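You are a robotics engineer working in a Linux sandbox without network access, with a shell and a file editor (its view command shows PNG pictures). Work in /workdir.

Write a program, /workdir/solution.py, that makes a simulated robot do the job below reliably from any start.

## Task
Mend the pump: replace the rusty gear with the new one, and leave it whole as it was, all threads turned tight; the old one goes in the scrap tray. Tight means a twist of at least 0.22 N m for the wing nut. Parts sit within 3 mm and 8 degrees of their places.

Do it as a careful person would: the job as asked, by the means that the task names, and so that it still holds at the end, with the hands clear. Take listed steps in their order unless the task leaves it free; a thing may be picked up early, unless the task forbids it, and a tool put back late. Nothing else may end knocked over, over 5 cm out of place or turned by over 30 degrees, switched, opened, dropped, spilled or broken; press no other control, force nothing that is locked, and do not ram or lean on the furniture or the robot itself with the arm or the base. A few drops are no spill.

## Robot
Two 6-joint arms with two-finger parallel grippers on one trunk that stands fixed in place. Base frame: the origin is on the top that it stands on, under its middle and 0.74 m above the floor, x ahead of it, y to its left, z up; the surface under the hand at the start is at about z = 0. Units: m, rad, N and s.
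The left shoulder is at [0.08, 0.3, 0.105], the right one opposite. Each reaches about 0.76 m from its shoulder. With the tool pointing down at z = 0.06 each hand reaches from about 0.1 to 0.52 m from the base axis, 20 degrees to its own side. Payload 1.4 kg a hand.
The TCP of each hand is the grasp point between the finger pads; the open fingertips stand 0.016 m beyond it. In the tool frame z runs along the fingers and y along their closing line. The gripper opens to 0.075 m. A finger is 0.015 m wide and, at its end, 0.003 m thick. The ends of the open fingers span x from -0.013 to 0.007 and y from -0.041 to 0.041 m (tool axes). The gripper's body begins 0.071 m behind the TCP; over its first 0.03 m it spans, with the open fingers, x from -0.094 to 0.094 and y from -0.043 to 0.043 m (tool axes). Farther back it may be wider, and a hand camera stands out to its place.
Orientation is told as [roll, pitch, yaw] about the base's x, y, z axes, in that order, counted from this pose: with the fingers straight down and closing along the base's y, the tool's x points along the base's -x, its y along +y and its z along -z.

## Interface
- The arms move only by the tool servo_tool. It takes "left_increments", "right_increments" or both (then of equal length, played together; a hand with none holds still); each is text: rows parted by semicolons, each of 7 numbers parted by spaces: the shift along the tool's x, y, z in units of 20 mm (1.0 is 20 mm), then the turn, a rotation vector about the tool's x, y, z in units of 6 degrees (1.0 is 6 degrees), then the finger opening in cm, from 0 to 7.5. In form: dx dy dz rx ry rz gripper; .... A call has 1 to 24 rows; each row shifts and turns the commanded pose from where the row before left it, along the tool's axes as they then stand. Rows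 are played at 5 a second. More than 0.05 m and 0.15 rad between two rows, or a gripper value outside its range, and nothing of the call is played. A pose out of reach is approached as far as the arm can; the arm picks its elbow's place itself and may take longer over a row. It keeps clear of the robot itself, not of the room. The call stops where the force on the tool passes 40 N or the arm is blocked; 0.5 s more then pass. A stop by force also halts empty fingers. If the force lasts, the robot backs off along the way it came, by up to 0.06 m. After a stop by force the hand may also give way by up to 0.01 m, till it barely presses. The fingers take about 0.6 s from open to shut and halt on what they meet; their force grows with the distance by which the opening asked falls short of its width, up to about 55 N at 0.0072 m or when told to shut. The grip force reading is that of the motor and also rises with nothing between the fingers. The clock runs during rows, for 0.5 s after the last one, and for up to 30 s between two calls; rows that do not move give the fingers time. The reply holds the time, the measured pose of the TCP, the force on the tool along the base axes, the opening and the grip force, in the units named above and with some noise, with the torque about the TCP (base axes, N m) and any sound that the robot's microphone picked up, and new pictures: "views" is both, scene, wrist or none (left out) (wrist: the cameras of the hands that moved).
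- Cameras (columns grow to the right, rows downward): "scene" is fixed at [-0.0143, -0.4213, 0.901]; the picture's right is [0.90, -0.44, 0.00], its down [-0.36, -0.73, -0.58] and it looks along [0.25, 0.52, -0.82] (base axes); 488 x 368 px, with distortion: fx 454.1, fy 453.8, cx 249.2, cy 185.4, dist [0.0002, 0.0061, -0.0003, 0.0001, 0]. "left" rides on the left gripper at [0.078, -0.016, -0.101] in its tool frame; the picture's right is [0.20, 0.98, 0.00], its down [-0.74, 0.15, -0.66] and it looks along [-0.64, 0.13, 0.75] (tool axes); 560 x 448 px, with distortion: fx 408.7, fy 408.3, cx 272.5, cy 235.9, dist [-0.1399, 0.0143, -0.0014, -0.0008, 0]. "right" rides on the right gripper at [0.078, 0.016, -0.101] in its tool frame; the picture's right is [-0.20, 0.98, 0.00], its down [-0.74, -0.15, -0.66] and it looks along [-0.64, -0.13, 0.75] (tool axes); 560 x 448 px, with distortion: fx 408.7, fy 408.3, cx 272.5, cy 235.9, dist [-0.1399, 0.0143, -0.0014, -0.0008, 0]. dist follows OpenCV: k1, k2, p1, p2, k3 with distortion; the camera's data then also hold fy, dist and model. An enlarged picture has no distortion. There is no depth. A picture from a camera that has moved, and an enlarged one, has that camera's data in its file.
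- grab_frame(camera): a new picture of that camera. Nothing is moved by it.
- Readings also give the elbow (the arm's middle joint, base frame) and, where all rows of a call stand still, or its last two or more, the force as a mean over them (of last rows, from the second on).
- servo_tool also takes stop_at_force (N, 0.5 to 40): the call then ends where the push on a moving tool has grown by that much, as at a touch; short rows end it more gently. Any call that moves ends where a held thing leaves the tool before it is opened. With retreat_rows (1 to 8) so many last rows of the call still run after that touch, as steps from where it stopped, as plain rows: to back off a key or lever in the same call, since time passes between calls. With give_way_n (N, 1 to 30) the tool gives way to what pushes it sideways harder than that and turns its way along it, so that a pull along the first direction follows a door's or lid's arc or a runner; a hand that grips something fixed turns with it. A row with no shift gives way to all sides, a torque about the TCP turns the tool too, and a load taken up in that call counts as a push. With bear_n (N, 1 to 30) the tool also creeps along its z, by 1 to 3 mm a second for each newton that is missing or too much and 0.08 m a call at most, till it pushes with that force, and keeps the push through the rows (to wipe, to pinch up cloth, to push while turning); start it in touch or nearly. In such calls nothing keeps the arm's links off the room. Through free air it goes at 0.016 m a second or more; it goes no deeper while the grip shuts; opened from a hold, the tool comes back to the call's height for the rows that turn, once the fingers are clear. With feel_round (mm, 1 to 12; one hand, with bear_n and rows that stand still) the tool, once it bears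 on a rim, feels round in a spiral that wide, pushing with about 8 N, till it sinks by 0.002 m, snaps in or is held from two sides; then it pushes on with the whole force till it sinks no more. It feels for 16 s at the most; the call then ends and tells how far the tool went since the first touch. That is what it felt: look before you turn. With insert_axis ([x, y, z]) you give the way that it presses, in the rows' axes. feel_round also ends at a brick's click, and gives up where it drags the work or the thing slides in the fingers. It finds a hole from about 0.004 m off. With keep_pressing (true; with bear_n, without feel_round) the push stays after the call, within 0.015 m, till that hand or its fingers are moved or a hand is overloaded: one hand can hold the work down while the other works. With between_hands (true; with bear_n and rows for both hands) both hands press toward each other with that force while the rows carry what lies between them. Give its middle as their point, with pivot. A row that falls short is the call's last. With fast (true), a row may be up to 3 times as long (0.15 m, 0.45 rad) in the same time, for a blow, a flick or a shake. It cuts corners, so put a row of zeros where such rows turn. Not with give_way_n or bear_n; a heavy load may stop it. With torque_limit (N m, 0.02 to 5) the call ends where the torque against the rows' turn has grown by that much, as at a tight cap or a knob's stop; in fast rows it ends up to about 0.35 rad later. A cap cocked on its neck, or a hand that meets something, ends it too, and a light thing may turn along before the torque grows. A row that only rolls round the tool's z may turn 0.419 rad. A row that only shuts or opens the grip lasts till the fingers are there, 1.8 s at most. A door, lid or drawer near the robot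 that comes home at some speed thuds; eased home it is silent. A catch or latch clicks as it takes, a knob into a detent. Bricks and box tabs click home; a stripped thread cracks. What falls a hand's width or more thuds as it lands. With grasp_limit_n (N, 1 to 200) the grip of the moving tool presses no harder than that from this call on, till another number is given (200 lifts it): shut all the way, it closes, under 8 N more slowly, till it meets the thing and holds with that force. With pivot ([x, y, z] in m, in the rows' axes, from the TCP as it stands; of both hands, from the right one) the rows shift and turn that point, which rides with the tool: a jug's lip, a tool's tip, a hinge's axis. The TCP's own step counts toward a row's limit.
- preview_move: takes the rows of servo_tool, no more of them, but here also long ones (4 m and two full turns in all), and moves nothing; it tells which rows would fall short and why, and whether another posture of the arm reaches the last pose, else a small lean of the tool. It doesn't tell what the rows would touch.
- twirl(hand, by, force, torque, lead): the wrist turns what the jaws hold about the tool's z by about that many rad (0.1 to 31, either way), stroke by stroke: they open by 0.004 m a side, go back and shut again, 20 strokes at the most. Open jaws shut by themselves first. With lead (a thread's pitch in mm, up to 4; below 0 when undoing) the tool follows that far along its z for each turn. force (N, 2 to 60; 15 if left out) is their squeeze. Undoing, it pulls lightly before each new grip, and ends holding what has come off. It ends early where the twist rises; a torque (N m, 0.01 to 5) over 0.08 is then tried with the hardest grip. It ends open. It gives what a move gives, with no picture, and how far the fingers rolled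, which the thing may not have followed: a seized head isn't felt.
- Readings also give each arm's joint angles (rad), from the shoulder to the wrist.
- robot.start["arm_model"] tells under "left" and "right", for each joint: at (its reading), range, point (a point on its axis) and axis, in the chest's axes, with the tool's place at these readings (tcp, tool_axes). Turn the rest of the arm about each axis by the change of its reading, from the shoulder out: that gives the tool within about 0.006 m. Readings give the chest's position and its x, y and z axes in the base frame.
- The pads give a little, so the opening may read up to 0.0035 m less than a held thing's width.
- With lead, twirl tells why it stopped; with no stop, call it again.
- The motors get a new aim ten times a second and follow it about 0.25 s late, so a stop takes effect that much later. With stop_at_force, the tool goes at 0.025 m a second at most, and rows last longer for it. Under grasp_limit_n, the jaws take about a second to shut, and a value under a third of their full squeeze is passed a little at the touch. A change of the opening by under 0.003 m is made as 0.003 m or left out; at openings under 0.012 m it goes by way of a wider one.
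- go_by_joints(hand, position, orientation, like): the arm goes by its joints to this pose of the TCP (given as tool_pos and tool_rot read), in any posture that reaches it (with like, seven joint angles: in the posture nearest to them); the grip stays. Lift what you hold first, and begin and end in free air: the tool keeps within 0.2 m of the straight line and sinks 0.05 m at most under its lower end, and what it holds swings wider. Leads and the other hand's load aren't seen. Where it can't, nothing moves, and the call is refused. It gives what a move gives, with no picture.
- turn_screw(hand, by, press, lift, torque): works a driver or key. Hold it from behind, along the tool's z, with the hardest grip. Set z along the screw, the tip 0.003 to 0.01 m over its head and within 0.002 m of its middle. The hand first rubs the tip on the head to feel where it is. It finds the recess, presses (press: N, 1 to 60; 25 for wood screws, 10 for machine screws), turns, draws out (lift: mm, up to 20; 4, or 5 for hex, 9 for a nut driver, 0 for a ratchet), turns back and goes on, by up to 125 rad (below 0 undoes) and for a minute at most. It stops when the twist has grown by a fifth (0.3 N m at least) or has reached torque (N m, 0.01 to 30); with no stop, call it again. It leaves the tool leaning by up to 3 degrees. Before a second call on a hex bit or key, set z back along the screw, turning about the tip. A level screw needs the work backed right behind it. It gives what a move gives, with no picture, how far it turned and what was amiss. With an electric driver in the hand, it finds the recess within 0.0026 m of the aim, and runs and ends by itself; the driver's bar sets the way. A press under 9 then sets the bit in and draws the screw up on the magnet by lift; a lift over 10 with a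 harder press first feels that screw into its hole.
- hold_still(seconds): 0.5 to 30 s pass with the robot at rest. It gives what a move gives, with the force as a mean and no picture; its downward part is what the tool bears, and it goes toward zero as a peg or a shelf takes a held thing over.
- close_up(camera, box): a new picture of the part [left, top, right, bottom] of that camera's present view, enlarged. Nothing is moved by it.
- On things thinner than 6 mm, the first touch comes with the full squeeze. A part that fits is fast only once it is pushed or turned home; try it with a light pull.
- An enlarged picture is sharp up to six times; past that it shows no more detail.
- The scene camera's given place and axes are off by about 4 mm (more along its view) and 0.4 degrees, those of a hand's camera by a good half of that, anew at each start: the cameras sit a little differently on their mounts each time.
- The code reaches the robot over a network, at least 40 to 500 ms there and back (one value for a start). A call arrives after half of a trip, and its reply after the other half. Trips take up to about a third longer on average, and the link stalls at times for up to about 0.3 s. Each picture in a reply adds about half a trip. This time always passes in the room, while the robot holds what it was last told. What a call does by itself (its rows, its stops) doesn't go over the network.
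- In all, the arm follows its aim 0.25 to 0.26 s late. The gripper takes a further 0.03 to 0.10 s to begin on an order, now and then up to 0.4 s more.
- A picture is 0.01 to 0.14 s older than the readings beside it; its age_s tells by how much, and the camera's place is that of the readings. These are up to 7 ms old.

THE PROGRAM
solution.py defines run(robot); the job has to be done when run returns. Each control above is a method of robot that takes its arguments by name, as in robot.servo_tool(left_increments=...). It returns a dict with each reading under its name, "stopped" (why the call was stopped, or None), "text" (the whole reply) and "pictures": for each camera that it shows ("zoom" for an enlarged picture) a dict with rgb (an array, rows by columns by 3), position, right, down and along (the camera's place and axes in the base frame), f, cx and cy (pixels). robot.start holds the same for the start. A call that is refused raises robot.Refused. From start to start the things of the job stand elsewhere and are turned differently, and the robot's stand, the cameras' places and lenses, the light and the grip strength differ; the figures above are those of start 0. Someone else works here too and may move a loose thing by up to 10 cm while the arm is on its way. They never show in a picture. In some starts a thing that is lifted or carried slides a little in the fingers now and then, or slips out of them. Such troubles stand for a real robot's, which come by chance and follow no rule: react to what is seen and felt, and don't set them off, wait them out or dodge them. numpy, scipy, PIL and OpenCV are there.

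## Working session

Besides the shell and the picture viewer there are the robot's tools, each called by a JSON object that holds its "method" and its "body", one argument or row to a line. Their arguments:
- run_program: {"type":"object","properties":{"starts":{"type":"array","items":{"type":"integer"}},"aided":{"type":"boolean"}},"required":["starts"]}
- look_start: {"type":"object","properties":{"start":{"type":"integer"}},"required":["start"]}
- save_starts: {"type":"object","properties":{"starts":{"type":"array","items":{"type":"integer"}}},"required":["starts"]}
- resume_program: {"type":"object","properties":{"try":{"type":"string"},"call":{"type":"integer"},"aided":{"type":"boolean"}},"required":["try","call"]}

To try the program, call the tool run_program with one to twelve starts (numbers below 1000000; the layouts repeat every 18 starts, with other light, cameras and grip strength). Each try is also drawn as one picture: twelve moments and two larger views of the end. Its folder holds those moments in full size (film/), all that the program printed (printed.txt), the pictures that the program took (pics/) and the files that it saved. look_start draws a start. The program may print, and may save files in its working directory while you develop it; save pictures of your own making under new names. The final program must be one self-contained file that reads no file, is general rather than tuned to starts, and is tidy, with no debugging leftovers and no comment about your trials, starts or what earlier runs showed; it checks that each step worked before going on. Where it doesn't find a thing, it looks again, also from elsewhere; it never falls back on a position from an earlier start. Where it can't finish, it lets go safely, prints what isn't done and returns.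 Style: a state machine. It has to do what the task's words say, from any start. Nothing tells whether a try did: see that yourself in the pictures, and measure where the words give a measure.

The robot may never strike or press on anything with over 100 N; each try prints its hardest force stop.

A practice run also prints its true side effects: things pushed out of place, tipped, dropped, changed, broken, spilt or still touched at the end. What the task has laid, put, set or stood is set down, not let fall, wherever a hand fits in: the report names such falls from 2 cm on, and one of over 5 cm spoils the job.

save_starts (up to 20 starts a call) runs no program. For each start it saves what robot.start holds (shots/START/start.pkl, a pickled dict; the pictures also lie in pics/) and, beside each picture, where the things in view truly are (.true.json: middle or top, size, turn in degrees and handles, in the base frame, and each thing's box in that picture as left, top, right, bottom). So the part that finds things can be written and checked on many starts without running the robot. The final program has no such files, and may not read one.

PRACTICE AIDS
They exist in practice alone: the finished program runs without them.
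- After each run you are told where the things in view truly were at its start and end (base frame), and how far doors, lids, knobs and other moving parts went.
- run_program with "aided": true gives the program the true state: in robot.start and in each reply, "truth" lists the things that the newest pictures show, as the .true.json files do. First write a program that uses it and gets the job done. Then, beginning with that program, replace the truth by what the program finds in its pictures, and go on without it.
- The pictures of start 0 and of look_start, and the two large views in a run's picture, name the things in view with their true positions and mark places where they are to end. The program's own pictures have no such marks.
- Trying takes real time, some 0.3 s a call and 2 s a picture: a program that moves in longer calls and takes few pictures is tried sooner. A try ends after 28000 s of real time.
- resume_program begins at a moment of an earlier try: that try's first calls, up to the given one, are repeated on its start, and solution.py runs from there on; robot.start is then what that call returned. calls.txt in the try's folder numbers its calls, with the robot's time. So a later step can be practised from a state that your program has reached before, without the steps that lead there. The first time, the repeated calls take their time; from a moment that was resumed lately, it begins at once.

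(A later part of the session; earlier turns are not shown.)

```bash
cd /workdir; cat src/a_geom.py src/b_fit.py src/c_models.py
```

```text
"""Mend the pump: strip it, swap the rusty gear for the new one, build it up and tighten the wing nuts.

The arms' readings are several millimetres and degrees off, so every step is measured in the hand's
camera: solid models of the pump, the parts and the fingers are fitted to the edges in its pictures.
"""
import collections
import copy
import functools
import itertools

import cv2
import numpy as np
from scipy.spatial.transform import Rotation

MM = 0.001
DEG = np.pi / 180
UP = np.array([0.0, 0.0, 1.0])
FINGERS_DOWN = np.diag([-1.0, 1.0, -1.0])


# ---------------------------------------------------------------- geometry

def unit(v):
    v = np.asarray(v, float)
    return v / (np.linalg.norm(v, axis=-1, keepdims=True) + 1e-12)


def norm(v):
    return float(np.linalg.norm(v))


def wrap(angle, period=2 * np.pi):
    return (angle + period / 2) % period - period / 2


def turn(vector):
    """Rotation matrix of a rotation vector."""
    return cv2.Rodrigues(np.asarray(vector, float))[0]


def turn_vector(R):
    return Rotation.from_matrix(R).as_rotvec()


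def about_z(angle):
    return turn(UP * angle)


def swing(a, b):
    """The smallest rotation that takes direction a to direction b."""
    axis = np.cross(a, b)
    return turn(unit(axis) * np.arctan2(norm(axis), np.dot(a, b)))


def frame(position=(0, 0, 0), R=np.eye(3)):
    T = np.eye(4)
    T[:3, :3], T[:3, 3] = R, position
    return T


def flat(x, y, z=0.0, yaw=0.0):
    return frame((x, y, z), about_z(yaw))


def inv(T):
    return frame(-T[:3, :3].T @ T[:3, 3], T[:3, :3].T)


def apply(T, points):
    return np.asarray(points, float) @ T[:3, :3].T + T[:3, 3]


def shifted(T, shift):
    return frame(T[:3, 3] + shift, T[:3, :3])


def nudged(T, step, pivot):
    """T turned by step[3:] about the pivot and shifted by step[:3], all in the outer frame."""
    R = turn(step[3:])
    return frame(R @ (T[:3, 3] - pivot) + pivot + step[:3], R @ T[:3, :3])


def gap(A, B):
    """Shift and rotation vector that lead from pose A to pose B."""
    return np.r_[B[:3, 3] - A[:3, 3], turn_vector(B[:3, :3] @ A[:3, :3].T)]


def blend(A, B, share):
    return nudged(A, gap(A, B) * share, A[:3, 3])


def yaw_of(T):
    return float(np.arctan2(T[1, 0], T[0, 0]))


def tilt_of(T):
    return float(np.arccos(np.clip(T[2, 2], -1, 1)))


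def heading(tool):
    """Which way a hand faces: the turn of its closing line about the vertical."""
    return float(np.arctan2(-tool[0, 1], tool[1, 1]))


# ---------------------------------------------------------------- pictures and model fitting

class View:
    """One picture with its camera. pose is the camera's place as believed; hidden marks the robot's pixels."""

    def __init__(self, picture):
        self.rgb = np.ascontiguousarray(picture['rgb'])
        self.height, self.width = self.rgb.shape[:2]
        self.f = np.array([picture['f'], picture.get('fy', picture['f'])], float)
        self.centre = np.array([picture['cx'], picture['cy']], float) - 0.5
        self.dist = np.array(picture.get('dist', np.zeros(5)), float)
        u, _, v = np.linalg.svd(np.array([picture[k] for k in ('right', 'down', 'along')], float).T)
        self.pose = frame(picture['position'], u @ v)
        self.hidden = np.zeros((self.height, self.width), bool)
        self.smoothed = {}

    def pixels(self, points):
        """Pixels of points that are given in the camera's own frame."""
        depth = np.maximum(points[..., 2], 1e-3)
        x, y = np.clip(points[..., 0] / depth, -1.3, 1.3), np.clip(points[..., 1] / depth, -1.3, 1.3)
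        k1, k2, p1, p2, k3 = self.dist
        r = x * x + y * y
        bent = np.stack([x * k + 2 * p1 * x * y + p2 * (r + 2 * x * x),
                         y * k + p1 * (r + 2 * y * y) + 2 * p2 * x * y], -1)
        return bent * self.f + self.centre

    def project(self, points):
        return self.pixels(apply(inv(self.pose), points))

    def on_level(self, pixels, z):
        """Where the rays through these pixels meet the level plane at height z."""
        K = np.array([[self.f[0], 0, self.centre[0]], [0, self.f[1], self.centre[1]], [0, 0, 1]])
        xy = cv2.undistortPoints(np.asarray(pixels, float).reshape(-1, 1, 2), K, self.dist)[:, 0]
        rays = np.c_[xy, np.ones(len(xy))] @ self.pose[:3, :3].T
        return self.pose[:3, 3] + rays * ((z - self.pose[2, 3]) / np.minimum(rays[:, 2], -1e-3))[:, None]

    def shows(self, pixels, margin=2):
        u, v = np.moveaxis(np.round(pixels).astype(int), -1, 0)
        inside = (u >= margin) & (v >= margin) & (u < self.width - margin) & (v < self.height - margin)
        return inside & ~self.hidden[np.clip(v, 0, self.height - 1), np.clip(u, 0, self.width - 1)]

    def sample(self, pixels, blur):
        if blur not in self.smoothed:
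            self.smoothed[blur] = cv2.GaussianBlur(tone(self.rgb), (0, 0), blur)
        rows = np.asarray(pixels, np.float32).reshape(-1, pixels.shape[-2], 2)
        values = cv2.remap(self.smoothed[blur], rows, None, cv2.INTER_LINEAR, borderMode=cv2.BORDER_REPLICATE)
        return values.reshape(pixels.shape[:-1] + (3,))


def tone(rgb):
    """Brightness and two colour differences, on a log scale so that lighting and colour casts only add."""
    mix = np.array([[0.33, 0.9, 0.4], [0.34, -0.9, 0.4], [0.33, 0.0, -0.8]], np.float32)
    return np.log(np.asarray(rgb, np.float32) + 25) @ mix


class Prism:
    """A convex outline drawn out from z0 to z1 (or tapered to an upper one), with its end and side colours."""

    def __init__(self, outline, z0, z1, top, side=None, upper=None, place=np.eye(4), weight=1.0, spacing=1.6 * MM):
        self.low, self.high = (apply(place, np.c_[corners, np.full(len(corners), z)])
                               for corners, z in ((outline, z0), (outline if upper is None else upper, z1)))
        sides, axis = np.roll(self.low, -1, 0) - self.low, place[:3, 2]
        self.normals = np.vstack([unit(np.cross(sides, self.high - self.low)), axis, -axis])
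        self.offsets = (self.normals * np.vstack([self.low, self.high[0], self.low[0]])).sum(1)
        self.middle = (self.low.mean(0) + self.high.mean(0)) / 2
        self.radius = np.linalg.norm(np.vstack([self.low, self.high]) - self.middle, axis=1).max()
        self.tones = tone([top, top if side is None else side])
        self.weight, self.spacing = weight, spacing
        ends = np.r_[0, np.cumsum(np.linalg.norm(sides, axis=1))]
        count = max(int(ends[-1] / spacing), 8)
        steps = np.interp((np.arange(count) + 0.5) * ends[-1] / count, ends, np.arange(len(ends)))
        self.rim_side, share = steps.astype(int), (steps % 1)[:, None]
        self.rims = [ring[self.rim_side] * (1 - share) + np.roll(ring, -1, 0)[self.rim_side] * share
                     for ring in (self.high, self.low)]
        self.rim_ways = unit(sides)[self.rim_side]

    def moved(self, T):
        other = copy.copy(self)
        other.low, other.high, other.middle = apply(T, self.low), apply(T, self.high), apply(T, self.middle)
        other.rims, other.rim_ways = [apply(T, rim) for rim in self.rims], self.rim_ways @ T[:3, :3].T
        other.normals = self.normals @ T[:3, :3].T
        other.offsets = self.offsets + other.normals @ T[:3, 3]
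        return other

    def clearance(self, points):
        """About how far each point lies outside; below 0 within."""
        return (points @ self.normals.T - self.offsets).max(-1)

    def edges(self, eye):
        """Points and directions of the edges that can show from the eye."""
        facing = self.normals @ eye > self.offsets
        points, ways = [], []
        for rim, end_faces in zip(self.rims, facing[-2:]):
            keep = facing[self.rim_side] | end_faces
            points.append(rim[keep])
            ways.append(self.rim_ways[keep])
        for i in np.flatnonzero(facing[:-2] != np.roll(facing[:-2], 1)):
            way = self.high[i] - self.low[i]
            count = int(norm(way) / self.spacing)
            points.append(self.low[i] + np.outer((np.arange(count) + 0.5) / max(count, 1), way))
            ways.append(np.tile(unit(way), (count, 1)))
        return np.vstack(points), np.vstack(ways)

    def hit(self, eye, rays):
        """Distance along each unit ray to the prism (inf where it misses) and whether a side is hit."""
        distance, on_side = np.full(len(rays), np.inf), np.zeros(len(rays), int)
        to_middle = self.middle - eye
        near = np.flatnonzero((rays @ to_middle) ** 2 > to_middle @ to_middle - self.radius ** 2)
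        if len(near):
            slope = rays[near] @ self.normals.T
            t = (self.offsets - self.normals @ eye) / np.where(np.abs(slope) < 1e-12, 1e-12, slope)
            entries = np.where(slope < 0, t, -np.inf)
            enter, leave = entries.max(1), np.where(slope >= 0, t, np.inf).min(1)
            distance[near] = np.where((enter < leave) & (enter > 0), enter, np.inf)
            on_side[near] = entries.argmax(1) < len(self.normals) - 2
        return distance, on_side


def cast(view, bodies, rays):
    """For rays in the camera's frame: the distance, tone, and the number of the face that each one meets."""
    distance, face = np.full(len(rays), np.inf), np.full(len(rays), -2)
    tones = np.tile(tone(TABLE), (len(rays), 1))
    number = 0
    for model, pose in bodies:
        camera = inv(pose) @ view.pose
        local = rays @ camera[:3, :3].T
        for prism in model:
            t, on_side = prism.hit(camera[:3, 3], local)
            nearer = t < distance
            distance[nearer], face[nearer] = t[nearer], 2 * number + on_side[nearer]
            tones[nearer] = prism.tones[on_side[nearer]]
            number += 1
    return distance, tones, face


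class Outline:
    """The visible edges of a model in a view, each with the change of tone that is expected across it."""

    def __init__(self, view, model, pose, others=(), most=700, clip=True):
        self.view = view
        to_camera = inv(view.pose) @ pose
        eye = inv(to_camera)[:3, 3]
        found = [prism.edges(eye) for prism in model]
        owner = np.concatenate([np.full(len(p), i) for i, (p, _) in enumerate(found)])
        points, ways = (np.vstack(x) for x in zip(*found))
        weight = np.array([prism.weight for prism in model])[owner]
        seen = apply(to_camera, points)
        keep = np.flatnonzero((weight > 0) & (seen[:, 2] > 0.02) & (view.shows(view.pixels(seen)) | (not clip)))
        if len(keep) > 2 * most:
            keep = keep[np.linspace(0, len(keep) - 1, 2 * most).astype(int)]
        owner, points, ways, weight, seen = owner[keep], points[keep], ways[keep], weight[keep], seen[keep]
        rays = unit(seen)
        across = unit(np.cross(rays, ways @ to_camera[:3, :3].T)) * 1.2 / view.f[0]
        sides = unit(np.vstack([rays - across, rays + across]))
        distance, tones, face = (np.stack(np.split(x, 2)) for x in cast(view, [(model, pose), *others], sides))
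        depth = np.linalg.norm(seen, axis=1)
        slack = 1.5 * MM + 4 * depth / view.f[0]
        keep = ((face[0] != face[1]) & (distance.min(0) > depth - slack)
                & ((face // 2 == owner) & (distance < depth + 3 * slack)).any(0))
        change = tones[1] - tones[0]
        strength = np.linalg.norm(change, axis=1)
        keep = np.flatnonzero(keep & (strength > 0.1))
        if len(keep) > most:
            keep = keep[np.linspace(0, len(keep) - 1, most).astype(int)]
        self.points, self.change, self.owner = points[keep], unit(change[keep]), owner[keep]
        self.weight = weight[keep] * np.clip(strength[keep] / 0.5, 0.4, 1)
        self.normals = unit(view.pixels(rays[keep] + across[keep]) - view.pixels(rays[keep]))

    def __len__(self):
        return len(self.points)

    def at(self, pose):
        return self.view.project(apply(pose, self.points))

    def response(self, pixels, blur):
        """How well the picture shows the expected edge at pixels (edges x tries x 2): -1 to 1."""
        step = self.normals[:, None] * max(blur, 1.0) * 1.2
        seen = self.view.sample(pixels + step, blur) - self.view.sample(pixels - step, blur)
        like = (seen * self.change[:, None]).sum(-1)
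        return like / (np.linalg.norm(seen, axis=-1) + 0.2) * self.view.shows(pixels), like

    def scores(self, poses, blur):
        """Mean edge response for each of these poses, all near the one that the outline was made for."""
        if not len(self):
            return np.zeros(len(poses))
        moves = inv(self.view.pose) @ np.asarray(poses)
        seen = np.einsum('kij,nj->nki', moves[:, :3, :3], self.points) + moves[:, :3, 3]
        return self.weight @ self.response(self.view.pixels(seen), blur)[0] / self.weight.sum()

    def matches(self, pose, reach):
        """For each edge the offset along its normal to the best edge in the picture, and a weight."""
        offsets = np.linspace(-reach, reach, 2 * min(int(2 * reach), 14) + 1)
        pixels = self.at(pose)[:, None] + offsets[None, :, None] * self.normals[:, None]
        quality, like = self.response(pixels, 0.8 if reach < 8 else 1.6)
        merit = np.maximum(quality, 0) * np.sqrt(np.maximum(like, 0))
        best = (merit * np.exp(-0.5 * (offsets / reach) ** 2)).argmax(1)
        rows, inner = np.arange(len(best)), np.clip(best, 1, len(offsets) - 2)
        a, b, c = like[rows, inner - 1], like[rows, inner], like[rows, inner + 1]
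        fine = np.clip((a - c) / np.minimum(2 * (a - 2 * b + c), -1e-6), -1, 1)
        weight = np.clip(quality[rows, best] * 2 - 0.2, 0, 1) * (best == inner) * self.weight
        return offsets[inner] + fine * (offsets[1] - offsets[0]), weight


class Fit:
    """A fitted pose with its mean edge response, its number of edge points and its covariance.

    holds: whether it bears out a thing that was expected there.
    """

    def __init__(self, pose, score, edges, information):
        self.pose, self.score, self.edges, self.doubt = pose, score, edges, np.linalg.inv(information)
        self.holds = score > 0.25 and edges >= 30


def spread(shift, angle, axes=np.eye(3)):
    """A covariance of shift and turn from their standard errors (mm and degrees) along these axes."""
    scaled = np.kron(np.eye(2), axes) * np.r_[np.ones(3) * shift * MM, np.ones(3) * angle * DEG]
    return scaled @ scaled.T


def refine(view, model, pose, doubt, pivot=(0, 0, 0), others=(), reaches=(10, 6, 4, 2.5), prior=None):
    """Pull a model onto the picture's edges. doubt: the prior's covariance of shift and turn (base axes)."""
    prior = pose if prior is None else prior
    stiffness = np.linalg.inv(doubt)
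    information, outline = stiffness, None
    for reach in reaches:
        outline = Outline(view, model, pose, others)
        if len(outline) < 8:
            return Fit(pose, 0.0, len(outline), stiffness)
        offsets, trust = outline.matches(pose, reach)
        targets = outline.at(pose) + offsets[:, None] * outline.normals
        for _ in range(4):
            centre, here = apply(pose, pivot), outline.at(pose)
            miss = ((targets - here) * outline.normals).sum(1)
            slopes = np.stack([((outline.at(nudged(pose, step, centre)) - here) * outline.normals).sum(1)
                               for step in np.eye(6) * 1e-5], 1) / 1e-5
            weight = trust / (1 + (miss / (0.3 * reach)) ** 2) ** 2 / max(0.35 * reach, 2.0) ** 2
            information = slopes.T @ (slopes * weight[:, None]) + stiffness
            back = np.r_[apply(prior, pivot) - centre, gap(pose, prior)[3:]]
            pose = nudged(pose, np.linalg.solve(information, slopes.T @ (weight * miss) + stiffness @ back), centre)
    return Fit(pose, float(outline.scores([pose], 0.8)[0]), len(outline), information)


def slide(view, model, pose, span, others=(), pivot=(0, 0, 0), axes=None):
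    """The best place for a model within span of its pose, sought across the line of sight or along two axes."""
    centre = apply(pose, pivot)
    sight = centre - view.pose[:3, 3]
    if axes is None:
        first = unit(np.cross(view.pose[:3, 1], sight))
        axes = np.array([first, unit(np.cross(sight, first))])
    pixel = norm(sight) / view.f[0]
    step = max(span / 9, 1.5 * pixel)
    ticks = np.arange(-int(span / step), int(span / step) + 1) * step
    shifts = np.stack(np.meshgrid(ticks, ticks), -1).reshape(-1, 2) @ axes
    poses = np.tile(pose, (len(shifts), 1, 1))
    poses[:, :3, 3] += shifts
    blur = float(np.clip(np.round(0.7 * step / pixel), 1, 5))
    scores = Outline(view, model, pose, others, most=260, clip=False).scores(poses, blur)
    best = int(np.argmax(scores))
    return poses[best], float(scores[best])


# ---------------------------------------------------------------- the things, in millimetres

TABLE, RED, BRASS, DULL_BRASS = (111, 140, 121), (150, 45, 25), (185, 145, 45), (125, 95, 30)
ALLOY, DULL_ALLOY, BLACK, IRON = (180, 180, 188), (105, 115, 112), (25, 25, 32), (62, 62, 66)
STEEL, BRIGHT, YELLOW, ORANGE = (195, 197, 203), (230, 230, 235), (205, 170, 30), (230, 170, 75)
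PAPER = (225, 220, 205)
RUST, GREY, MIRRORED, HOLE = (120, 65, 20), (162, 160, 167), (72, 97, 82), (35, 40, 38)


def disc(x, y, radius, sides=24):
    angles = np.arange(sides) * 2 * np.pi / sides
    return (np.c_[np.cos(angles), np.sin(angles)] * radius * 1.004 + (x, y)) * MM


def slab(length, width, radius):
    angles = np.linspace(0, np.pi / 2, 6)
    return np.vstack([np.c_[np.cos(angles + k * np.pi / 2), np.sin(angles + k * np.pi / 2)] * radius
                      + np.multiply(signs, (length / 2 - radius, width / 2 - radius))
                      for k, signs in enumerate([(1, 1), (-1, 1), (-1, -1), (1, -1)])]) * MM


def solid(outline, z0, z1, *colours, **options):
    return Prism(outline, z0 * MM, z1 * MM, *colours, **options)


def box(x0, x1, y0, y1):
    (x0, x1), (y0, y1) = sorted((x0, x1)), sorted((y0, y1))
    return np.array([(x1, y1), (x0, y1), (x0, y0), (x1, y0)]) * MM


# A finger's cross-sections from its tip back: tool z, x from and to, inner and outer face.
FINGER = [(14.6, -5.1, 6.3, 0.1, 2.8), (-9.5, -25.8, 6.3, 0.4, 7.1), (-56.7, -59, 6.8, 3.7, 25.4), (-72, -60, 10, 3.7, 25.4)]


def finger_model(opening):
    model = []
    for side in (-1, 1):
        rings = [(z, box(x0, x1, side * (opening / MM / 2 + y0), side * (opening / MM / 2 + y1)))
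                 for z, x0, x1, y0, y1 in FINGER]
        for (z1, upper), (z0, lower), weight, spacing in zip(rings, rings[1:], (1, 1, 0), (0.5, 1.5, 9)):
            model.append(solid(lower, z0, z1, (40, 42, 42), upper=upper, weight=weight, spacing=spacing * MM))
    return model


def hide(view, model, pose, margin):
    """Mark the pixels that a model covers, and a margin round them, as hidden."""
    mask = np.zeros(view.hidden.shape, np.uint8)
    for prism in model:
        corners = apply(inv(view.pose) @ pose, np.vstack([prism.low, prism.high]))
        if corners[:, 2].min() > 0.01:
            cv2.fillConvexPoly(mask, cv2.convexHull(np.round(view.pixels(corners)).astype(np.int32)), 1)
    view.hidden |= cv2.dilate(mask, cv2.getStructuringElement(cv2.MORPH_ELLIPSE, (2 * margin + 1,) * 2)) > 0


STUDS, DRIVE, IDLER = (-62, 62), -15, 15
STUD_TOP, PITCH, TOOTH = 103 * MM, 1.25 * MM, 36 * DEG
CASE = slab(150, 55.8, 10.5)


def mark(x, radius, z, colour=HOLE):
    """A hole, drawn as a dark spot on the face that it is in."""
    return solid(disc(x, 0, radius, 20), z, z + 0.1, colour, spacing=1.1 * MM)


def body_model():
    """What stays of the pump when it is stripped; x runs along it, from the drive gear to the idler."""
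    model = [solid(slab(198.7, 88.3, 3), 0, 9.2, IRON, BLACK), solid(CASE, 9.2, 55, RED, weight=0.7),
             solid(disc(DRIVE, 0, 5.9, 16), 55, 99, (35, 36, 50), BLACK, weight=0.6)]
    model += [mark(x, 18.7, 55, (50, 12, 10)) for x in (DRIVE, IDLER)]
    for side, x in zip((-1, 1), STUDS):
        port = frame((0, 0, 25.5 * MM), turn((-side * np.pi / 2, 0, 0)))
        model += [solid(disc(0, 0, 9.9, 6), 28, 35, BRASS, place=port, weight=0.4),
                  solid(disc(0, 0, 7.9, 12), 35, 45.4, YELLOW, place=port),
                  solid(disc(x, 0, 4, 12), 55, 101.8, (120, 110, 110), weight=0),
                  solid(disc(x, 0, 2.95, 12), 101.8, STUD_TOP / MM, BRIGHT, spacing=0.8 * MM)]
        model += [solid(disc(88.1 * side, y, 4.8, 12), 9.2, 15, STEEL) for y in (-32, 32)]
    return model


def gear_model(*colours):
    fine = dict(spacing=1.2 * MM)
    tooth = np.array([(10.5, -2), (14, -2.35), (17.6, -0.8), (17.6, 0.8), (14, 2.35), (10.5, 2)]) * MM
    return [solid(disc(0, 0, 11.2, 20), 20, 37.8, *colours, **fine), solid(disc(0, 0, 5.9, 16), 0, 63.3, *colours, **fine),
            solid(disc(0, 0, 5.9, 16), 63.3, 65, *colours, upper=disc(0, 0, 4.7, 16), **fine),
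            *(solid(tooth, 20, 37.8, *colours, place=flat(0, 0, 0, k * TOOTH), **fine) for k in range(10))]


def plate_model():
    return [solid(CASE, 0, 8, ORANGE, DULL_BRASS), *(mark(x, 5.1, 8) for x in STUDS), *(mark(x, 6.6, 8) for x in (DRIVE, IDLER))]


def cover_model():
    return [solid(CASE, 0, 22, ALLOY, DULL_ALLOY), solid(disc(IDLER, 0, 11.5), 22, 27, ALLOY, weight=0),
            solid(disc(DRIVE, 0, 11.9), 22, 26.4, BLACK, weight=1.5), *(mark(x, 4.5, 22) for x in STUDS)]


def washer_model():
    return [solid(disc(0, 0, 10.85), 0, 8, (40, 42, 56), (20, 22, 28), spacing=0.8 * MM)]


def nut_model():
    wing = np.array([(7.3, 0.5), (18.9, 14), (17.8, 20.2), (11.8, 19.9), (6, 8.4)]) * MM
    return [solid(disc(0, 0, 8, 16), 0, 9.6, BRASS, DULL_BRASS, spacing=MM), mark(0, 4.4, 9.6, (50, 40, 15)),
            *(solid(wing, -1.9, 1.9, (150, 118, 35), place=frame(R=about_z(yaw) @ turn((np.pi / 2, 0, 0))), spacing=MM)
              for yaw in (0, np.pi))]


def tray_model():
    walls = [box(side * 71, side * 75, -54, 54) for side in (-1, 1)] + [box(-74, 74, side * 51, side * 55) for side in (-1, 1)]
    return [solid(box(-72, 72, -52, 52), 0, 4, YELLOW, weight=0), *(solid(wall, 0, 35, YELLOW, spacing=2.5 * MM) for wall in walls)]


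def leaflet_model():
    board = solid(box(-210, 210, -96, -92), 0, 265, PAPER, upper=box(-210, 210, 40, 44), spacing=6 * MM)
    return [board, solid(box(-210, 210, -92, 96), 0, 3, (150, 150, 145), weight=0)]


def shell(model, spacing):
    """Points all over a model, about that far apart or as far as those of its own edges."""
    points = []
    for prism in model:
        step = max(spacing, prism.spacing)
        high, low = (np.vstack([rim[::round(step / prism.spacing)], corners[::-(-len(corners) // 8)]])
                     for rim, corners in zip(prism.rims, (prism.high, prism.low)))
        points += [np.linspace(low, high, int(norm(high[0] - low[0]) / step / 1.5) + 2),
                   np.linspace(high, high.mean(0), 4)[1:, ::2], np.linspace(low, low.mean(0), 4)[1:, ::2]]
    return np.vstack([group.reshape(-1, 3) for group in points])


@functools.lru_cache(maxsize=None)
def hand_shell(opening):
    """Points on what of a hand may touch something: fingers, body, camera and wrist."""
    fingers = finger_model(opening)
    return np.vstack([shell(fingers[::3], 4 * MM), shell(fingers[1::3] + fingers[2::3], 8 * MM),
                      shell([solid(box(-102, 94, -64, 64), -105, -66, BLACK)], 10 * MM),
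                      shell([solid(box(55, 105, -45, 45), -130, -85, BLACK), solid(box(-100, 20, -50, 50), -220, -105, BLACK)], 20 * MM)])
```

```bash
cd /workdir; cat src/d_arm.py src/e_hand.py src/f_things.py
```

```text
# ---------------------------------------------------------------- the arms

class Chain:
    """Kinematics of one arm (a swivel, three parallel hinges, a side hinge and a roll) from its description."""

    def __init__(self, start, hand):
        model, chest = start['arm_model'][hand], np.array(start['chest position'])
        self.joints = [i for i, axis in enumerate(model['axis']) if norm(axis) > 0.5]
        self.rest, self.limits = np.array(model['at'])[self.joints], np.array(model['range'])[self.joints]
        self.points, self.axes = np.array(model['point'])[self.joints] + chest, unit(model['axis'])[self.joints]
        u, _, v = np.linalg.svd(np.array(model['tool_axes']).T)
        self.tool = frame(model['tcp'] + chest, u @ v)
        askew = np.arcsin(self.axes[5] @ self.axes[3]) * np.sign(np.cross(self.axes[5], self.axes[4]) @ self.axes[3])
        square = nudged(np.eye(4), np.r_[0, 0, 0, self.axes[4] * askew], self.points[4])
        self.axes[5], self.points[5] = square[:3, :3] @ self.axes[5], apply(square, self.points[5])
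        self.tool, self.rest[4] = square @ self.tool, self.rest[4] + askew
        self.base = self.points[0] * (1, 1, 0)
        self.wrist = self.points[5] + self.axes[5] * ((self.points[4] - self.points[5]) @ self.axes[5])
        side = self.axes[4] * np.sign(self.axes[4, 0])
        self.wrist_axes = np.array([side, self.axes[1], np.cross(side, self.axes[1])]).T

    def forward(self, q):
        """The tool's pose, its Jacobian and the joints' places."""
        R, t, axes, points = np.eye(3), np.zeros(3), [], []
        for axis, point, angle in zip(self.axes, self.points, q - self.rest):
            axes.append(R @ axis)
            points.append(R @ point + t)
            step = turn(axis * angle)
            t, R = t + R @ (point - step @ point), R @ step
        pose, axes, points = frame(t, R) @ self.tool, np.array(axes), np.array(points)
        return pose, np.vstack([np.cross(axes, pose[:3, 3] - points).T, axes.T]), points

    def bearing(self, point):
        return float(np.arctan2(point[1] - self.base[1], point[0] - self.base[0]))

    def in_plane(self, point):
        return complex(norm((point - self.base)[:2]), point[2])

    def solve(self, pose):
        """Joint angles for a pose, elbow up and whatever the limits; None if it is too far away."""
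        move = pose @ inv(self.tool)
        wrist = apply(move, self.wrist)
        swivel = self.bearing(wrist) - self.bearing(self.wrist)
        R = self.wrist_axes.T @ about_z(-swivel) @ move[:3, :3] @ self.wrist_axes
        pitch, side, roll = np.arctan2(R[0, 2], R[2, 2]), np.arcsin(np.clip(-R[1, 2], -1, 1)), np.arctan2(R[1, 0], R[1, 1])
        shoulder, elbow, hinge = (self.in_plane(point) for point in self.points[1:4])
        upper, fore = elbow - shoulder, hinge - elbow
        span = self.in_plane(wrist) - (self.in_plane(self.wrist) - hinge) * np.exp(-1j * pitch) - shoulder
        cosine = (abs(upper) ** 2 + abs(span) ** 2 - abs(fore) ** 2) / (2 * abs(upper) * abs(span))
        if abs(cosine) > 0.995:
            return None
        lifted = abs(upper) * np.exp(1j * (np.angle(span) + np.arccos(cosine)))
        first, second = np.angle(upper / lifted), np.angle(fore / (span - lifted))
        signs = np.sign([self.axes[0, 2], 1, 1, 1, self.axes[4, 0], self.axes[5, 2]])
        return self.rest + signs * (swivel, first, second - first, pitch - second, side, roll)

    def slack(self, q):
        """How far the tightest joint is from its end, in rad; below 0 if out of reach."""
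        return -1.0 if q is None else float(np.minimum(q - self.limits[:, 0], self.limits[:, 1] - q).min())

    def room(self, pose):
        return self.slack(self.solve(pose))


def tool_pose(position, yaw, lean=0.0):
    """Fingers down and turned by yaw; lean tips them away from the hand's camera."""
    return frame(position, about_z(yaw) @ turn((0, -lean, 0)) @ FINGERS_DOWN)


def measure_mount(picture, tool, opening):
    """Where a hand's camera truly sits in the tool frame, from the fingers' outline in its picture."""
    view, fingers = View(picture), finger_model(opening)
    view.pose = inv(tool) @ view.pose
    view.hidden[int(0.83 * view.height):] = True
    start, _ = slide(view, fingers, np.eye(4), 9 * MM)
    fit = refine(view, fingers, start, spread(3, 0.2), reaches=(14, 8, 4, 2.5, 2.5), prior=np.eye(4))
    return inv(fit.pose) @ view.pose, fit.score


WIDE, PADS, ROOM = 75 * MM, (0, 0, 11 * MM), 0.05


class Hand:
    """An arm with its gripper and camera. It takes and gives true poses, and learns what its readings are off by.

    errors holds six joint offsets, a shift of the base, a shift of the tool, and what is left at this posture.
    """
    LOCAL = spread(0.9, 0.3)

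    def __init__(self, robot, side):
        self.robot, self.side = robot, side
        self.chain = Chain(robot.start, side)
        self.errors, self.read = np.zeros(18), None
        self.note(robot.start)
        self.aim, self.trim, self.sag, self.opening = self.read, np.zeros(6), 0.0, min(self.width, WIDE)
        self.mount, self.mount_score = measure_mount(robot.start['pictures'][side], self.read, self.width)
        roots = np.diag(np.r_[np.multiply((1, 0.9, 0.7, 2.2, 1.7, 3), DEG), np.multiply((8, 8, 3, 1.3, 1, 1), MM), np.zeros(6)])
        roots[6:9, :6] = -self.slopes()[:3, :6] @ roots[:6, :6]
        self.doubt = roots @ roots.T
        self.doubt[12:, 12:] = self.LOCAL
        self.errors[8:10] = -2 * MM, -1.9 * MM

    def note(self, reply):
        def value(name):
            return np.array(reply[self.side + '_' + name])
        before = self.read
        self.read = frame(value('tool_pos'), Rotation.from_euler('xyz', value('tool_rot')).as_matrix() @ FINGERS_DOWN)
        self.angles = self.chain.solve(self.read)
        if self.angles is None:
            self.angles = value('joint angles')[self.chain.joints]
        self.width, self.force, self.torque = float(value('width')), value('force'), value('ft_torque')
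        self.stopped, self.picture = reply.get('stopped'), reply.get('pictures', {}).get(self.side)
        self.touched = "on the row's line" in (self.stopped or '')
        if before is not None:
            way = gap(before, self.read)
            kept = 0.9 * np.exp(-norm(way[:3]) / 0.15 - norm(way[3:]) / 1.5)
            self.errors[12:] *= kept
            self.doubt[12:] *= kept
            self.doubt[:, 12:] *= kept
            self.doubt[12:, 12:] += (1 - kept ** 2) * self.LOCAL

    def pose_at(self, angles):
        T = self.chain.forward(angles + self.errors[:6])[0]
        T = shifted(T, self.errors[6:9] + T[:3, :3] @ self.errors[9:12])
        return nudged(T, self.errors[12:], T[:3, 3])

    @property
    def pose(self):
        return self.pose_at(self.angles)

    @property
    def aimed(self):
        """The joint angles that the arm was last sent to."""
        angles = self.chain.solve(nudged(self.aim, -self.trim, self.aim[:3, 3]))
        return self.angles if angles is None else angles

    @property
    def goal(self):
        return self.pose_at(self.aimed)

    def angles_for(self, pose):
        T = nudged(pose, -self.errors[12:], pose[:3, 3])
        angles = self.chain.solve(shifted(T, -self.errors[6:9] - T[:3, :3] @ self.errors[9:12]))
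        return None if angles is None else angles - self.errors[:6]

    def room(self, *poses):
        """How far the joints stay from their ends at all these poses; below 0 if one is out of reach."""
        return min(self.chain.slack(self.angles_for(pose)) for pose in poses)

    def within_reach(self, pose, lean=28, inward=0.3, room=ROOM):
        """This pose or else one that leans outward, and then is drawn in, as little as will do; None if none does."""
        outward = unit((pose[:3, 3] - self.chain.base) * (1, 1, 0))
        changes = [(angle, inward and max(angle - 20, 0) * 5 * MM) for angle in range(lean)]
        for angle, drawn in changes + [(lean, drawn) for drawn in np.arange(0.04, inward, 0.012)]:
            other = nudged(pose, np.r_[-outward * drawn, np.cross(outward, UP) * angle * DEG], apply(pose, PADS))
            if self.room(other) >= room:
                return other
        return None

    def withdrawn(self, angles, height, reach=np.inf):
        """This posture with the tool raised to at least that height and drawn in to at most that reach."""
        pose = self.pose_at(angles)
        out = (pose[:3, 3] - self.chain.base) * (1, 1, 0)
        shift = UP * max(height - pose[2, 3], 0) - unit(out) * max(norm(out) - reach, 0)
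        other = self.within_reach(shifted(pose, shift)) if norm(shift) > 4 * MM else None
        return angles if other is None else self.angles_for(other)

    def posture(self, bearing, reach, height, roll, lean):
        """Joint angles from the tool's place round the arm's foot; the angles, in degrees, count outward."""
        bearing, roll = np.multiply((bearing, roll), np.sign(self.chain.base[1]) * DEG)
        R = about_z(bearing) @ turn((0, -lean * DEG, 0)) @ about_z(roll) @ FINGERS_DOWN
        return self.chain.solve(frame(self.chain.base + about_z(bearing) @ (reach, 0, height), R))

    def slopes(self):
        """How the true pose changes with the errors."""
        T, jacobian, _ = self.chain.forward(self.angles + self.errors[:6])
        return np.hstack([jacobian, np.eye(6)[:, :3], np.vstack([T[:3, :3], np.zeros((3, 3))]), np.eye(6)])

    def snapshot(self):
        """The camera's present picture with the readings that go with it."""
        if self.picture is None:
            self.picture = self.robot.grab_frame(camera=self.side)['pictures'][self.side]
        return self.picture, self.angles, self.width

    def view(self, snapshot=None):
        picture, angles, width = snapshot or self.snapshot()
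        view, pose = View(picture), self.pose_at(angles)
        view.pose = pose @ self.mount
        view.hidden[int(0.83 * view.height):] = True
        hide(view, finger_model(width), pose, 4)
        return view

    def sight(self, model, pose, others=()):
        """Correct the errors by a look at something whose pose is known; tells whether it was seen."""
        view, slopes, here = self.view(), self.slopes(), self.pose
        doubt = slopes @ self.doubt @ slopes.T
        middle = np.mean([prism.middle for prism in model], 0)
        span = 3 * np.sqrt(np.trace(doubt[:3, :3]) + np.trace(doubt[3:, 3:]) * norm(apply(pose, middle) - here[:3, 3]) ** 2)
        start, _ = slide(view, model, pose, span + 3 * MM, others, middle)
        fit = refine(view, model, start, doubt, apply(inv(pose), here[:3, 3]), others, (12, 8, 5, 3, 2.5), pose)
        if fit.score < 0.38 or fit.edges < 60:
            return False
        gain = self.doubt @ slopes.T @ np.linalg.inv(doubt)
        self.errors += gain @ gap(here, pose @ inv(fit.pose) @ here)
        self.doubt += gain @ (fit.doubt - doubt) @ gain.T
        return True

    def play(self, steps, look=False, **options):
        """Play steps of (joint angles, opening); None keeps either as it is. Tells why it stopped, if it did."""
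        for first in range(0, len(steps), 24):
            aims, rows = [self.aim], []
            for angles, opening in steps[first:first + 24]:
                aim = aims[-1] if angles is None else self.chain.forward(angles)[0]
                aims.append(aim if angles is None else nudged(aim, self.trim, aim[:3, 3]))
                self.opening = self.opening if opening is None else float(np.clip(opening, 0, WIDE))
                move = inv(aims[-2]) @ aims[-1]
                rows.append(np.r_[move[:3, 3] / 0.02, turn_vector(move[:3, :3]) / (6 * DEG), self.opening * 100])
            options[self.side + '_increments'] = ';'.join(' '.join('%.5f' % value for value in row) for row in rows)
            if look and first + 24 >= len(steps):
                options['views'] = 'wrist'
            reply = self.robot.servo_tool(**options)
            self.note(reply)
            self.aim = aims[-1]
            if self.touched:
                way = unit(aims[-1][:3, 3] - aims[0][:3, 3])
                self.aim = min(aims, key=lambda aim: norm(gap(aim, self.read) * (1, 1, 1, 0.1, 0.1, 0.1)))
                self.aim = shifted(self.aim, way * (way @ (self.read - self.aim)[:3, 3]))
            elif self.stopped or 'feel_round' in options or 'out of reach' in reply['text']:
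                self.aim = self.read
            if self.stopped:
                break
        return self.stopped

    def steps(self, poses, opening=None):
        """Steps through these poses, each brought within the joints' ranges."""
        steps = []
        for pose in poses:
            eased = self.within_reach(pose, 10, 0, ROOM / 2)
            angles = self.angles_for(pose if eased is None else eased)
            if angles is not None:
                steps.append((np.clip(angles, self.chain.limits[:, 0] + 0.02, self.chain.limits[:, 1] - 0.02), opening))
        return steps

    def line(self, start, end, stride=25 * MM, angle=0.1):
        way = gap(start, end)
        count = int(np.ceil(max(norm(way[:3]) / stride, norm(way[3:]) / angle, 1)))
        return [blend(start, end, (i + 1) / count) for i in range(count)]

    def sweep(self, start, end):
        """Joint angles for rows that go evenly from one posture to another."""
        count = 1
        while True:
            way = np.linspace(start, end, count + 1)
            poses = [self.chain.forward(angles)[0] for angles in way]
            moves = np.array([gap(a, b) for a, b in zip(poses, poses[1:])])
            excess = max(np.linalg.norm(moves[:, :3], axis=1).max() / 0.032, np.linalg.norm(moves[:, 3:], axis=1).max() / 0.12)
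            if excess <= 1:
                return list(way[1:])
            count = int(count * excess) + 1

    def move(self, pose, opening=None, stride=25 * MM, **options):
        return self.play(self.steps(self.line(self.goal, pose, stride), opening), **options)

    def settle(self, pose, within=0.8 * MM, tries=3):
        """In free air: go to a pose close by, and aim off for what the soft joints leave undone."""
        for _ in range(tries):
            miss = gap(self.pose, pose)
            if norm(miss[:3]) < within and norm(miss[3:]) < within / 0.08:
                break
            goal = self.goal
            self.trim = self.trim + gap(self.pose, goal)
            self.play(self.steps(self.line(goal, pose)))

    def press(self, pose, force):
        """Go straight toward a pose till something is in the way; tells how far short of it the tool stays.

        The joints' friction feels like a touch too, so a touch counts only if a harder push gains nothing.
        """
        way, short = unit((pose - self.pose)[:3, 3]), np.inf
        for push in force + np.array([0, 4, 4, 5, 6, 7]):
            self.move(pose, stride=2.5 * MM, stop_at_force=float(push))
            before, short = short, way @ (pose - self.pose)[:3, 3]
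            if not self.touched or before - short < 1.2 * MM:
                break
        return short

    def relax(self):
        """Stop pushing up or down."""
        return self.move(shifted(self.goal, UP * (self.pose - self.goal)[2, 3]))

    def bear(self, sag):
        """Allow for a load that pulls the arm down by so much, and bends it in a way not yet seen."""
        self.doubt[12:, 12:] += self.LOCAL * abs(sag - self.sag) / (5 * MM)
        self.trim, self.sag = self.trim + np.r_[UP * (sag - self.sag), 0, 0, 0], sag

    def regain(self):
        """In free air: if the arm stands far from its aim, take where it stands for the aim."""
        miss = gap(self.read, self.aim)
        if norm(miss[:3]) > 12 * MM or norm(miss[3:]) > 2 * DEG:
            self.aim, self.trim = self.read, np.zeros(6)

    def grip(self, opening, rows=2, **options):
        return self.play([(None, opening)] * rows, **options)


# ---------------------------------------------------------------- finding things

CELL = 2.5 * MM
GRID = np.stack(np.meshgrid(np.arange(-0.2, 0.75, CELL), np.arange(-0.7, 0.7, CELL), [0.0], indexing='ij'), -1)[:, :, 0]


def cells(points):
    index = np.round((np.asarray(points)[..., :2] - GRID[0, 0, :2]) / CELL).astype(int)
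    return np.clip(index[..., 0], 0, GRID.shape[0] - 1), np.clip(index[..., 1], 0, GRID.shape[1] - 1)


def grown(grid, margin):
    size = 2 * max(round(margin / CELL), 1) + 1
    return cv2.dilate(grid.astype(np.float32), cv2.getStructuringElement(cv2.MORPH_ELLIPSE, (size, size)))


def depth_in(mask):
    """How far each cell lies within a mask."""
    return cv2.distanceTransform(mask.astype(np.uint8), cv2.DIST_L2, 5) * CELL


def is_table(tones):
    green, warm = np.moveaxis(tones[..., 1:] - tone(TABLE)[1:], -1, 0)
    return (green < 0.075) & (green > -0.2) & (np.abs(warm) < 0.13) & (green - warm < 0.085) & (tones[..., 0] > 3.9)


def unfold(view, z, others):
    """The picture laid out on the level at height z, without its colour cast, and which cells it shows there."""
    view = copy.copy(view)
    view.hidden = view.hidden.copy()
    for model, pose in others:
        hide(view, model, pose, 2)
    points = apply(inv(view.pose), GRID + UP * z)
    pixels = view.pixels(points)
    seen = view.shows(pixels) & (points[..., 2] > 0.6 * np.linalg.norm(points, axis=-1))
    tones = view.sample(pixels, 0.8)
    sample = view.smoothed[0.8][::4, ::4].reshape(-1, 3)
    table = sample[(np.abs(sample[:, 1] - sample[:, 2] + 0.2) < 0.11) & (np.abs(sample[:, 2]) < 0.2) & (sample[:, 0] > 4.4)]
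    return tones - (np.median(table, 0) - tone(TABLE) if len(table) > 200 else 0), seen


class Thing:
    """Something to be found in pictures. Its pose is None while it is not known where it is.

    looks: its colour from above, the size and height of that patch in mm, and the turn after which it looks alike.
    rests: the ways in which it can lie, each with such a turn and the model for it.
    """

    def __init__(self, name, model, looks, other_rests=()):
        colour, size, level, self.period = looks
        self.name, self.colour, self.size, self.level = name, tone(colour), size * MM, level * MM
        self.rests = [(np.eye(4), self.period, model), *other_rests]
        self.shell = shell(model, 5 * MM)
        self.middle = (self.shell.min(0) + self.shell.max(0)) / 2
        self.pose = self.last_pose = None

    def rest_at(self, pose):
        return min(self.rests, key=lambda rest: abs(rest[0][2, 2] - pose[2, 2]))

    def model_at(self, pose):
        return self.rest_at(pose)[2]

    def resting(self, pose, floor=0.0):
        """The pose like this one in which it rests on a level floor."""
        rest = self.rest_at(pose)[0]
        yaw = np.arctan2(pose[1, 2], pose[0, 2]) if abs(rest[2, 2]) < 0.5 else yaw_of(pose @ inv(rest))
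        level = flat(0, 0, floor, yaw) @ rest
        return shifted(level, (apply(pose, self.middle) - apply(level, self.middle)) * (1, 1, 0))

    def shown_by(self, fit):
        return fit.score > 0.34 and fit.edges >= 25 + min(self.size / MM * 0.85, 102)

    def spot(self, view, pose, others, span, turns=(0.0,), doubt=spread((6, 6, 1.5), (0.8, 0.8, 8))):
        """Fit it within span of this pose, and turned about the vertical by about one of the turns."""
        model, centre = self.model_at(pose), apply(pose, self.middle)
        tries = [slide(view, model, nudged(pose, np.r_[0, 0, 0, UP * angle], centre), span, others, self.middle, np.eye(3)[:2])
                 for angle in turns]
        fits = [refine(view, model, start, doubt, self.middle, others, (8, 5, 3, 2.5))
                for start, _ in sorted(tries, key=lambda found: -found[1])[:2]]
        return max(fits, key=lambda fit: fit.score + fit.holds + self.shown_by(fit))

    def leads(self, views, others, likely, most):
        """Views and places where its colour shows in a patch of its size, the most telling first."""
        leads, tolerance = [], np.abs(self.colour) * (0, 0.3, 0.3) + (0.7, 0.2, 0.2)
        for view in views:
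            tones, seen = unfold(view, self.level, others)
            like = np.exp(-(((tones - self.colour) / tolerance) ** 2).sum(-1)) * seen * ~is_table(tones)
            like = cv2.resize(like.astype(np.float32), None, fx=0.5, fy=0.5, interpolation=cv2.INTER_AREA)
            near, wide = (cv2.GaussianBlur(like, (0, 0), share * self.size / CELL) for share in (0.15, 0.4))
            patches = cv2.resize(near - 2 * wide, seen.shape[::-1]) * likely
            for _ in range(most):
                peak = np.unravel_index(np.argmax(patches), patches.shape)
                leads.append((patches[peak], view, GRID[peak]))
                patches[np.linalg.norm(GRID - GRID[peak], axis=-1) < 0.8 * self.size] = 0
        return [(view, place) for strength, view, place in sorted(leads, key=lambda lead: -lead[0])[:most] if strength > 0.01]

    def seek(self, views, others, likely=1.0, most=8, **options):
        """Its pose on the table as these views show it, or None."""
        fits = []
        for view, place in self.leads(views, others, likely, most):
            for rest, period, _ in self.rests:
                pose = shifted(rest, (place - apply(rest, self.middle)) * (1, 1, 0))
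                turns = np.arange(0, max(period, DEG) - 1e-6, 12 * DEG)
                fits.append(self.spot(view, pose, others, 0.3 * self.size + 8 * MM, turns, **options))
            fits = sorted(filter(self.shown_by, fits), key=lambda fit: -fit.score)
            if fits and fits[0].score > 0.48:
                break
        return fits[0].pose if fits else None


class Hold:
    """A way to grip a part, in mm: its thickness between the pads, the opening to get at it, the height on the
    part at which the pads touch, and how far the fingertips go beyond that."""

    def __init__(self, thickness, opening, height, depth=3.6):
        self.thickness, self.opening, self.height = thickness * MM, opening * MM, height * MM
        self.touch = np.array([0, 0, FINGER[0][0] - depth]) * MM
        self.shut = self.thickness - 7 * MM

    def grip(self, spin, lean):
        """The tool's pose in the part's frame."""
        height = self.height + 6 * MM * abs(np.sin(lean)) * (abs(lean) < 30 * DEG)
        return tool_pose((0, 0, height), spin, lean) @ frame(-self.touch)

    def squared(self, grip):
        """A grip as it is once the pads have centred the part and lie flat on it."""
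        touch, closing = apply(grip, self.touch), unit(grip[:3, 1] * (1, 1, 0))
        return nudged(grip, np.r_[-closing * (touch @ closing), turn_vector(swing(grip[:3, 1], closing))], touch)


class Part(Thing):
    """A part of the pump. Its place is 'pump', 'table', 'tray' or 'hand'.

    seat, in mm: x and z of its foot on the pump, the height at which it first meets the pump, and that at which it
    is clear of it. holds: the first is for the upright part, the others for the lying one. sag: how far its weight
    pulls the arm down, in mm.
    """

    def __init__(self, name, model, looks, seat, holds, other_rests=(), sag=0):
        super().__init__(name, model, looks, other_rests)
        x, z, self.entry, self.clear = np.multiply(seat, MM)
        self.seat, self.holds, self.sag = flat(x, 0, z), holds, sag * MM
        self.round = self.period < 1
        self.spins = self.period > 0 and np.ptp(self.shell[:, 0]) < 50 * MM
        self.place = 'pump'

    @property
    def lying(self):
        return tilt_of(self.pose) > 30 * DEG

    def grips(self):
        """Holds and grips that come from above and close along a level line, each with its kind."""
        if self.lying:
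            holds, spins = self.holds[1:], np.arctan2(self.pose[2, 1], self.pose[2, 0]) / DEG + np.array([0, 180])
            leans = [sign * lean for lean in (50, 55, 60, 70, 80, 90) for sign in (-1, 1)]
        else:
            holds, spins = self.holds[:1], range(0, 360, 15 if self.round else 180)
            leans = (0, 3, 6, 9, 12, 16, 20, 25, -5, -10)
        for hold, spin, lean in itertools.product(holds, spins, leans):
            grip = hold.grip(spin * DEG, lean * DEG)
            if (self.pose @ grip)[2, 2] < -0.5:
                yield (hold, lean, self.round or spin), hold, grip
```

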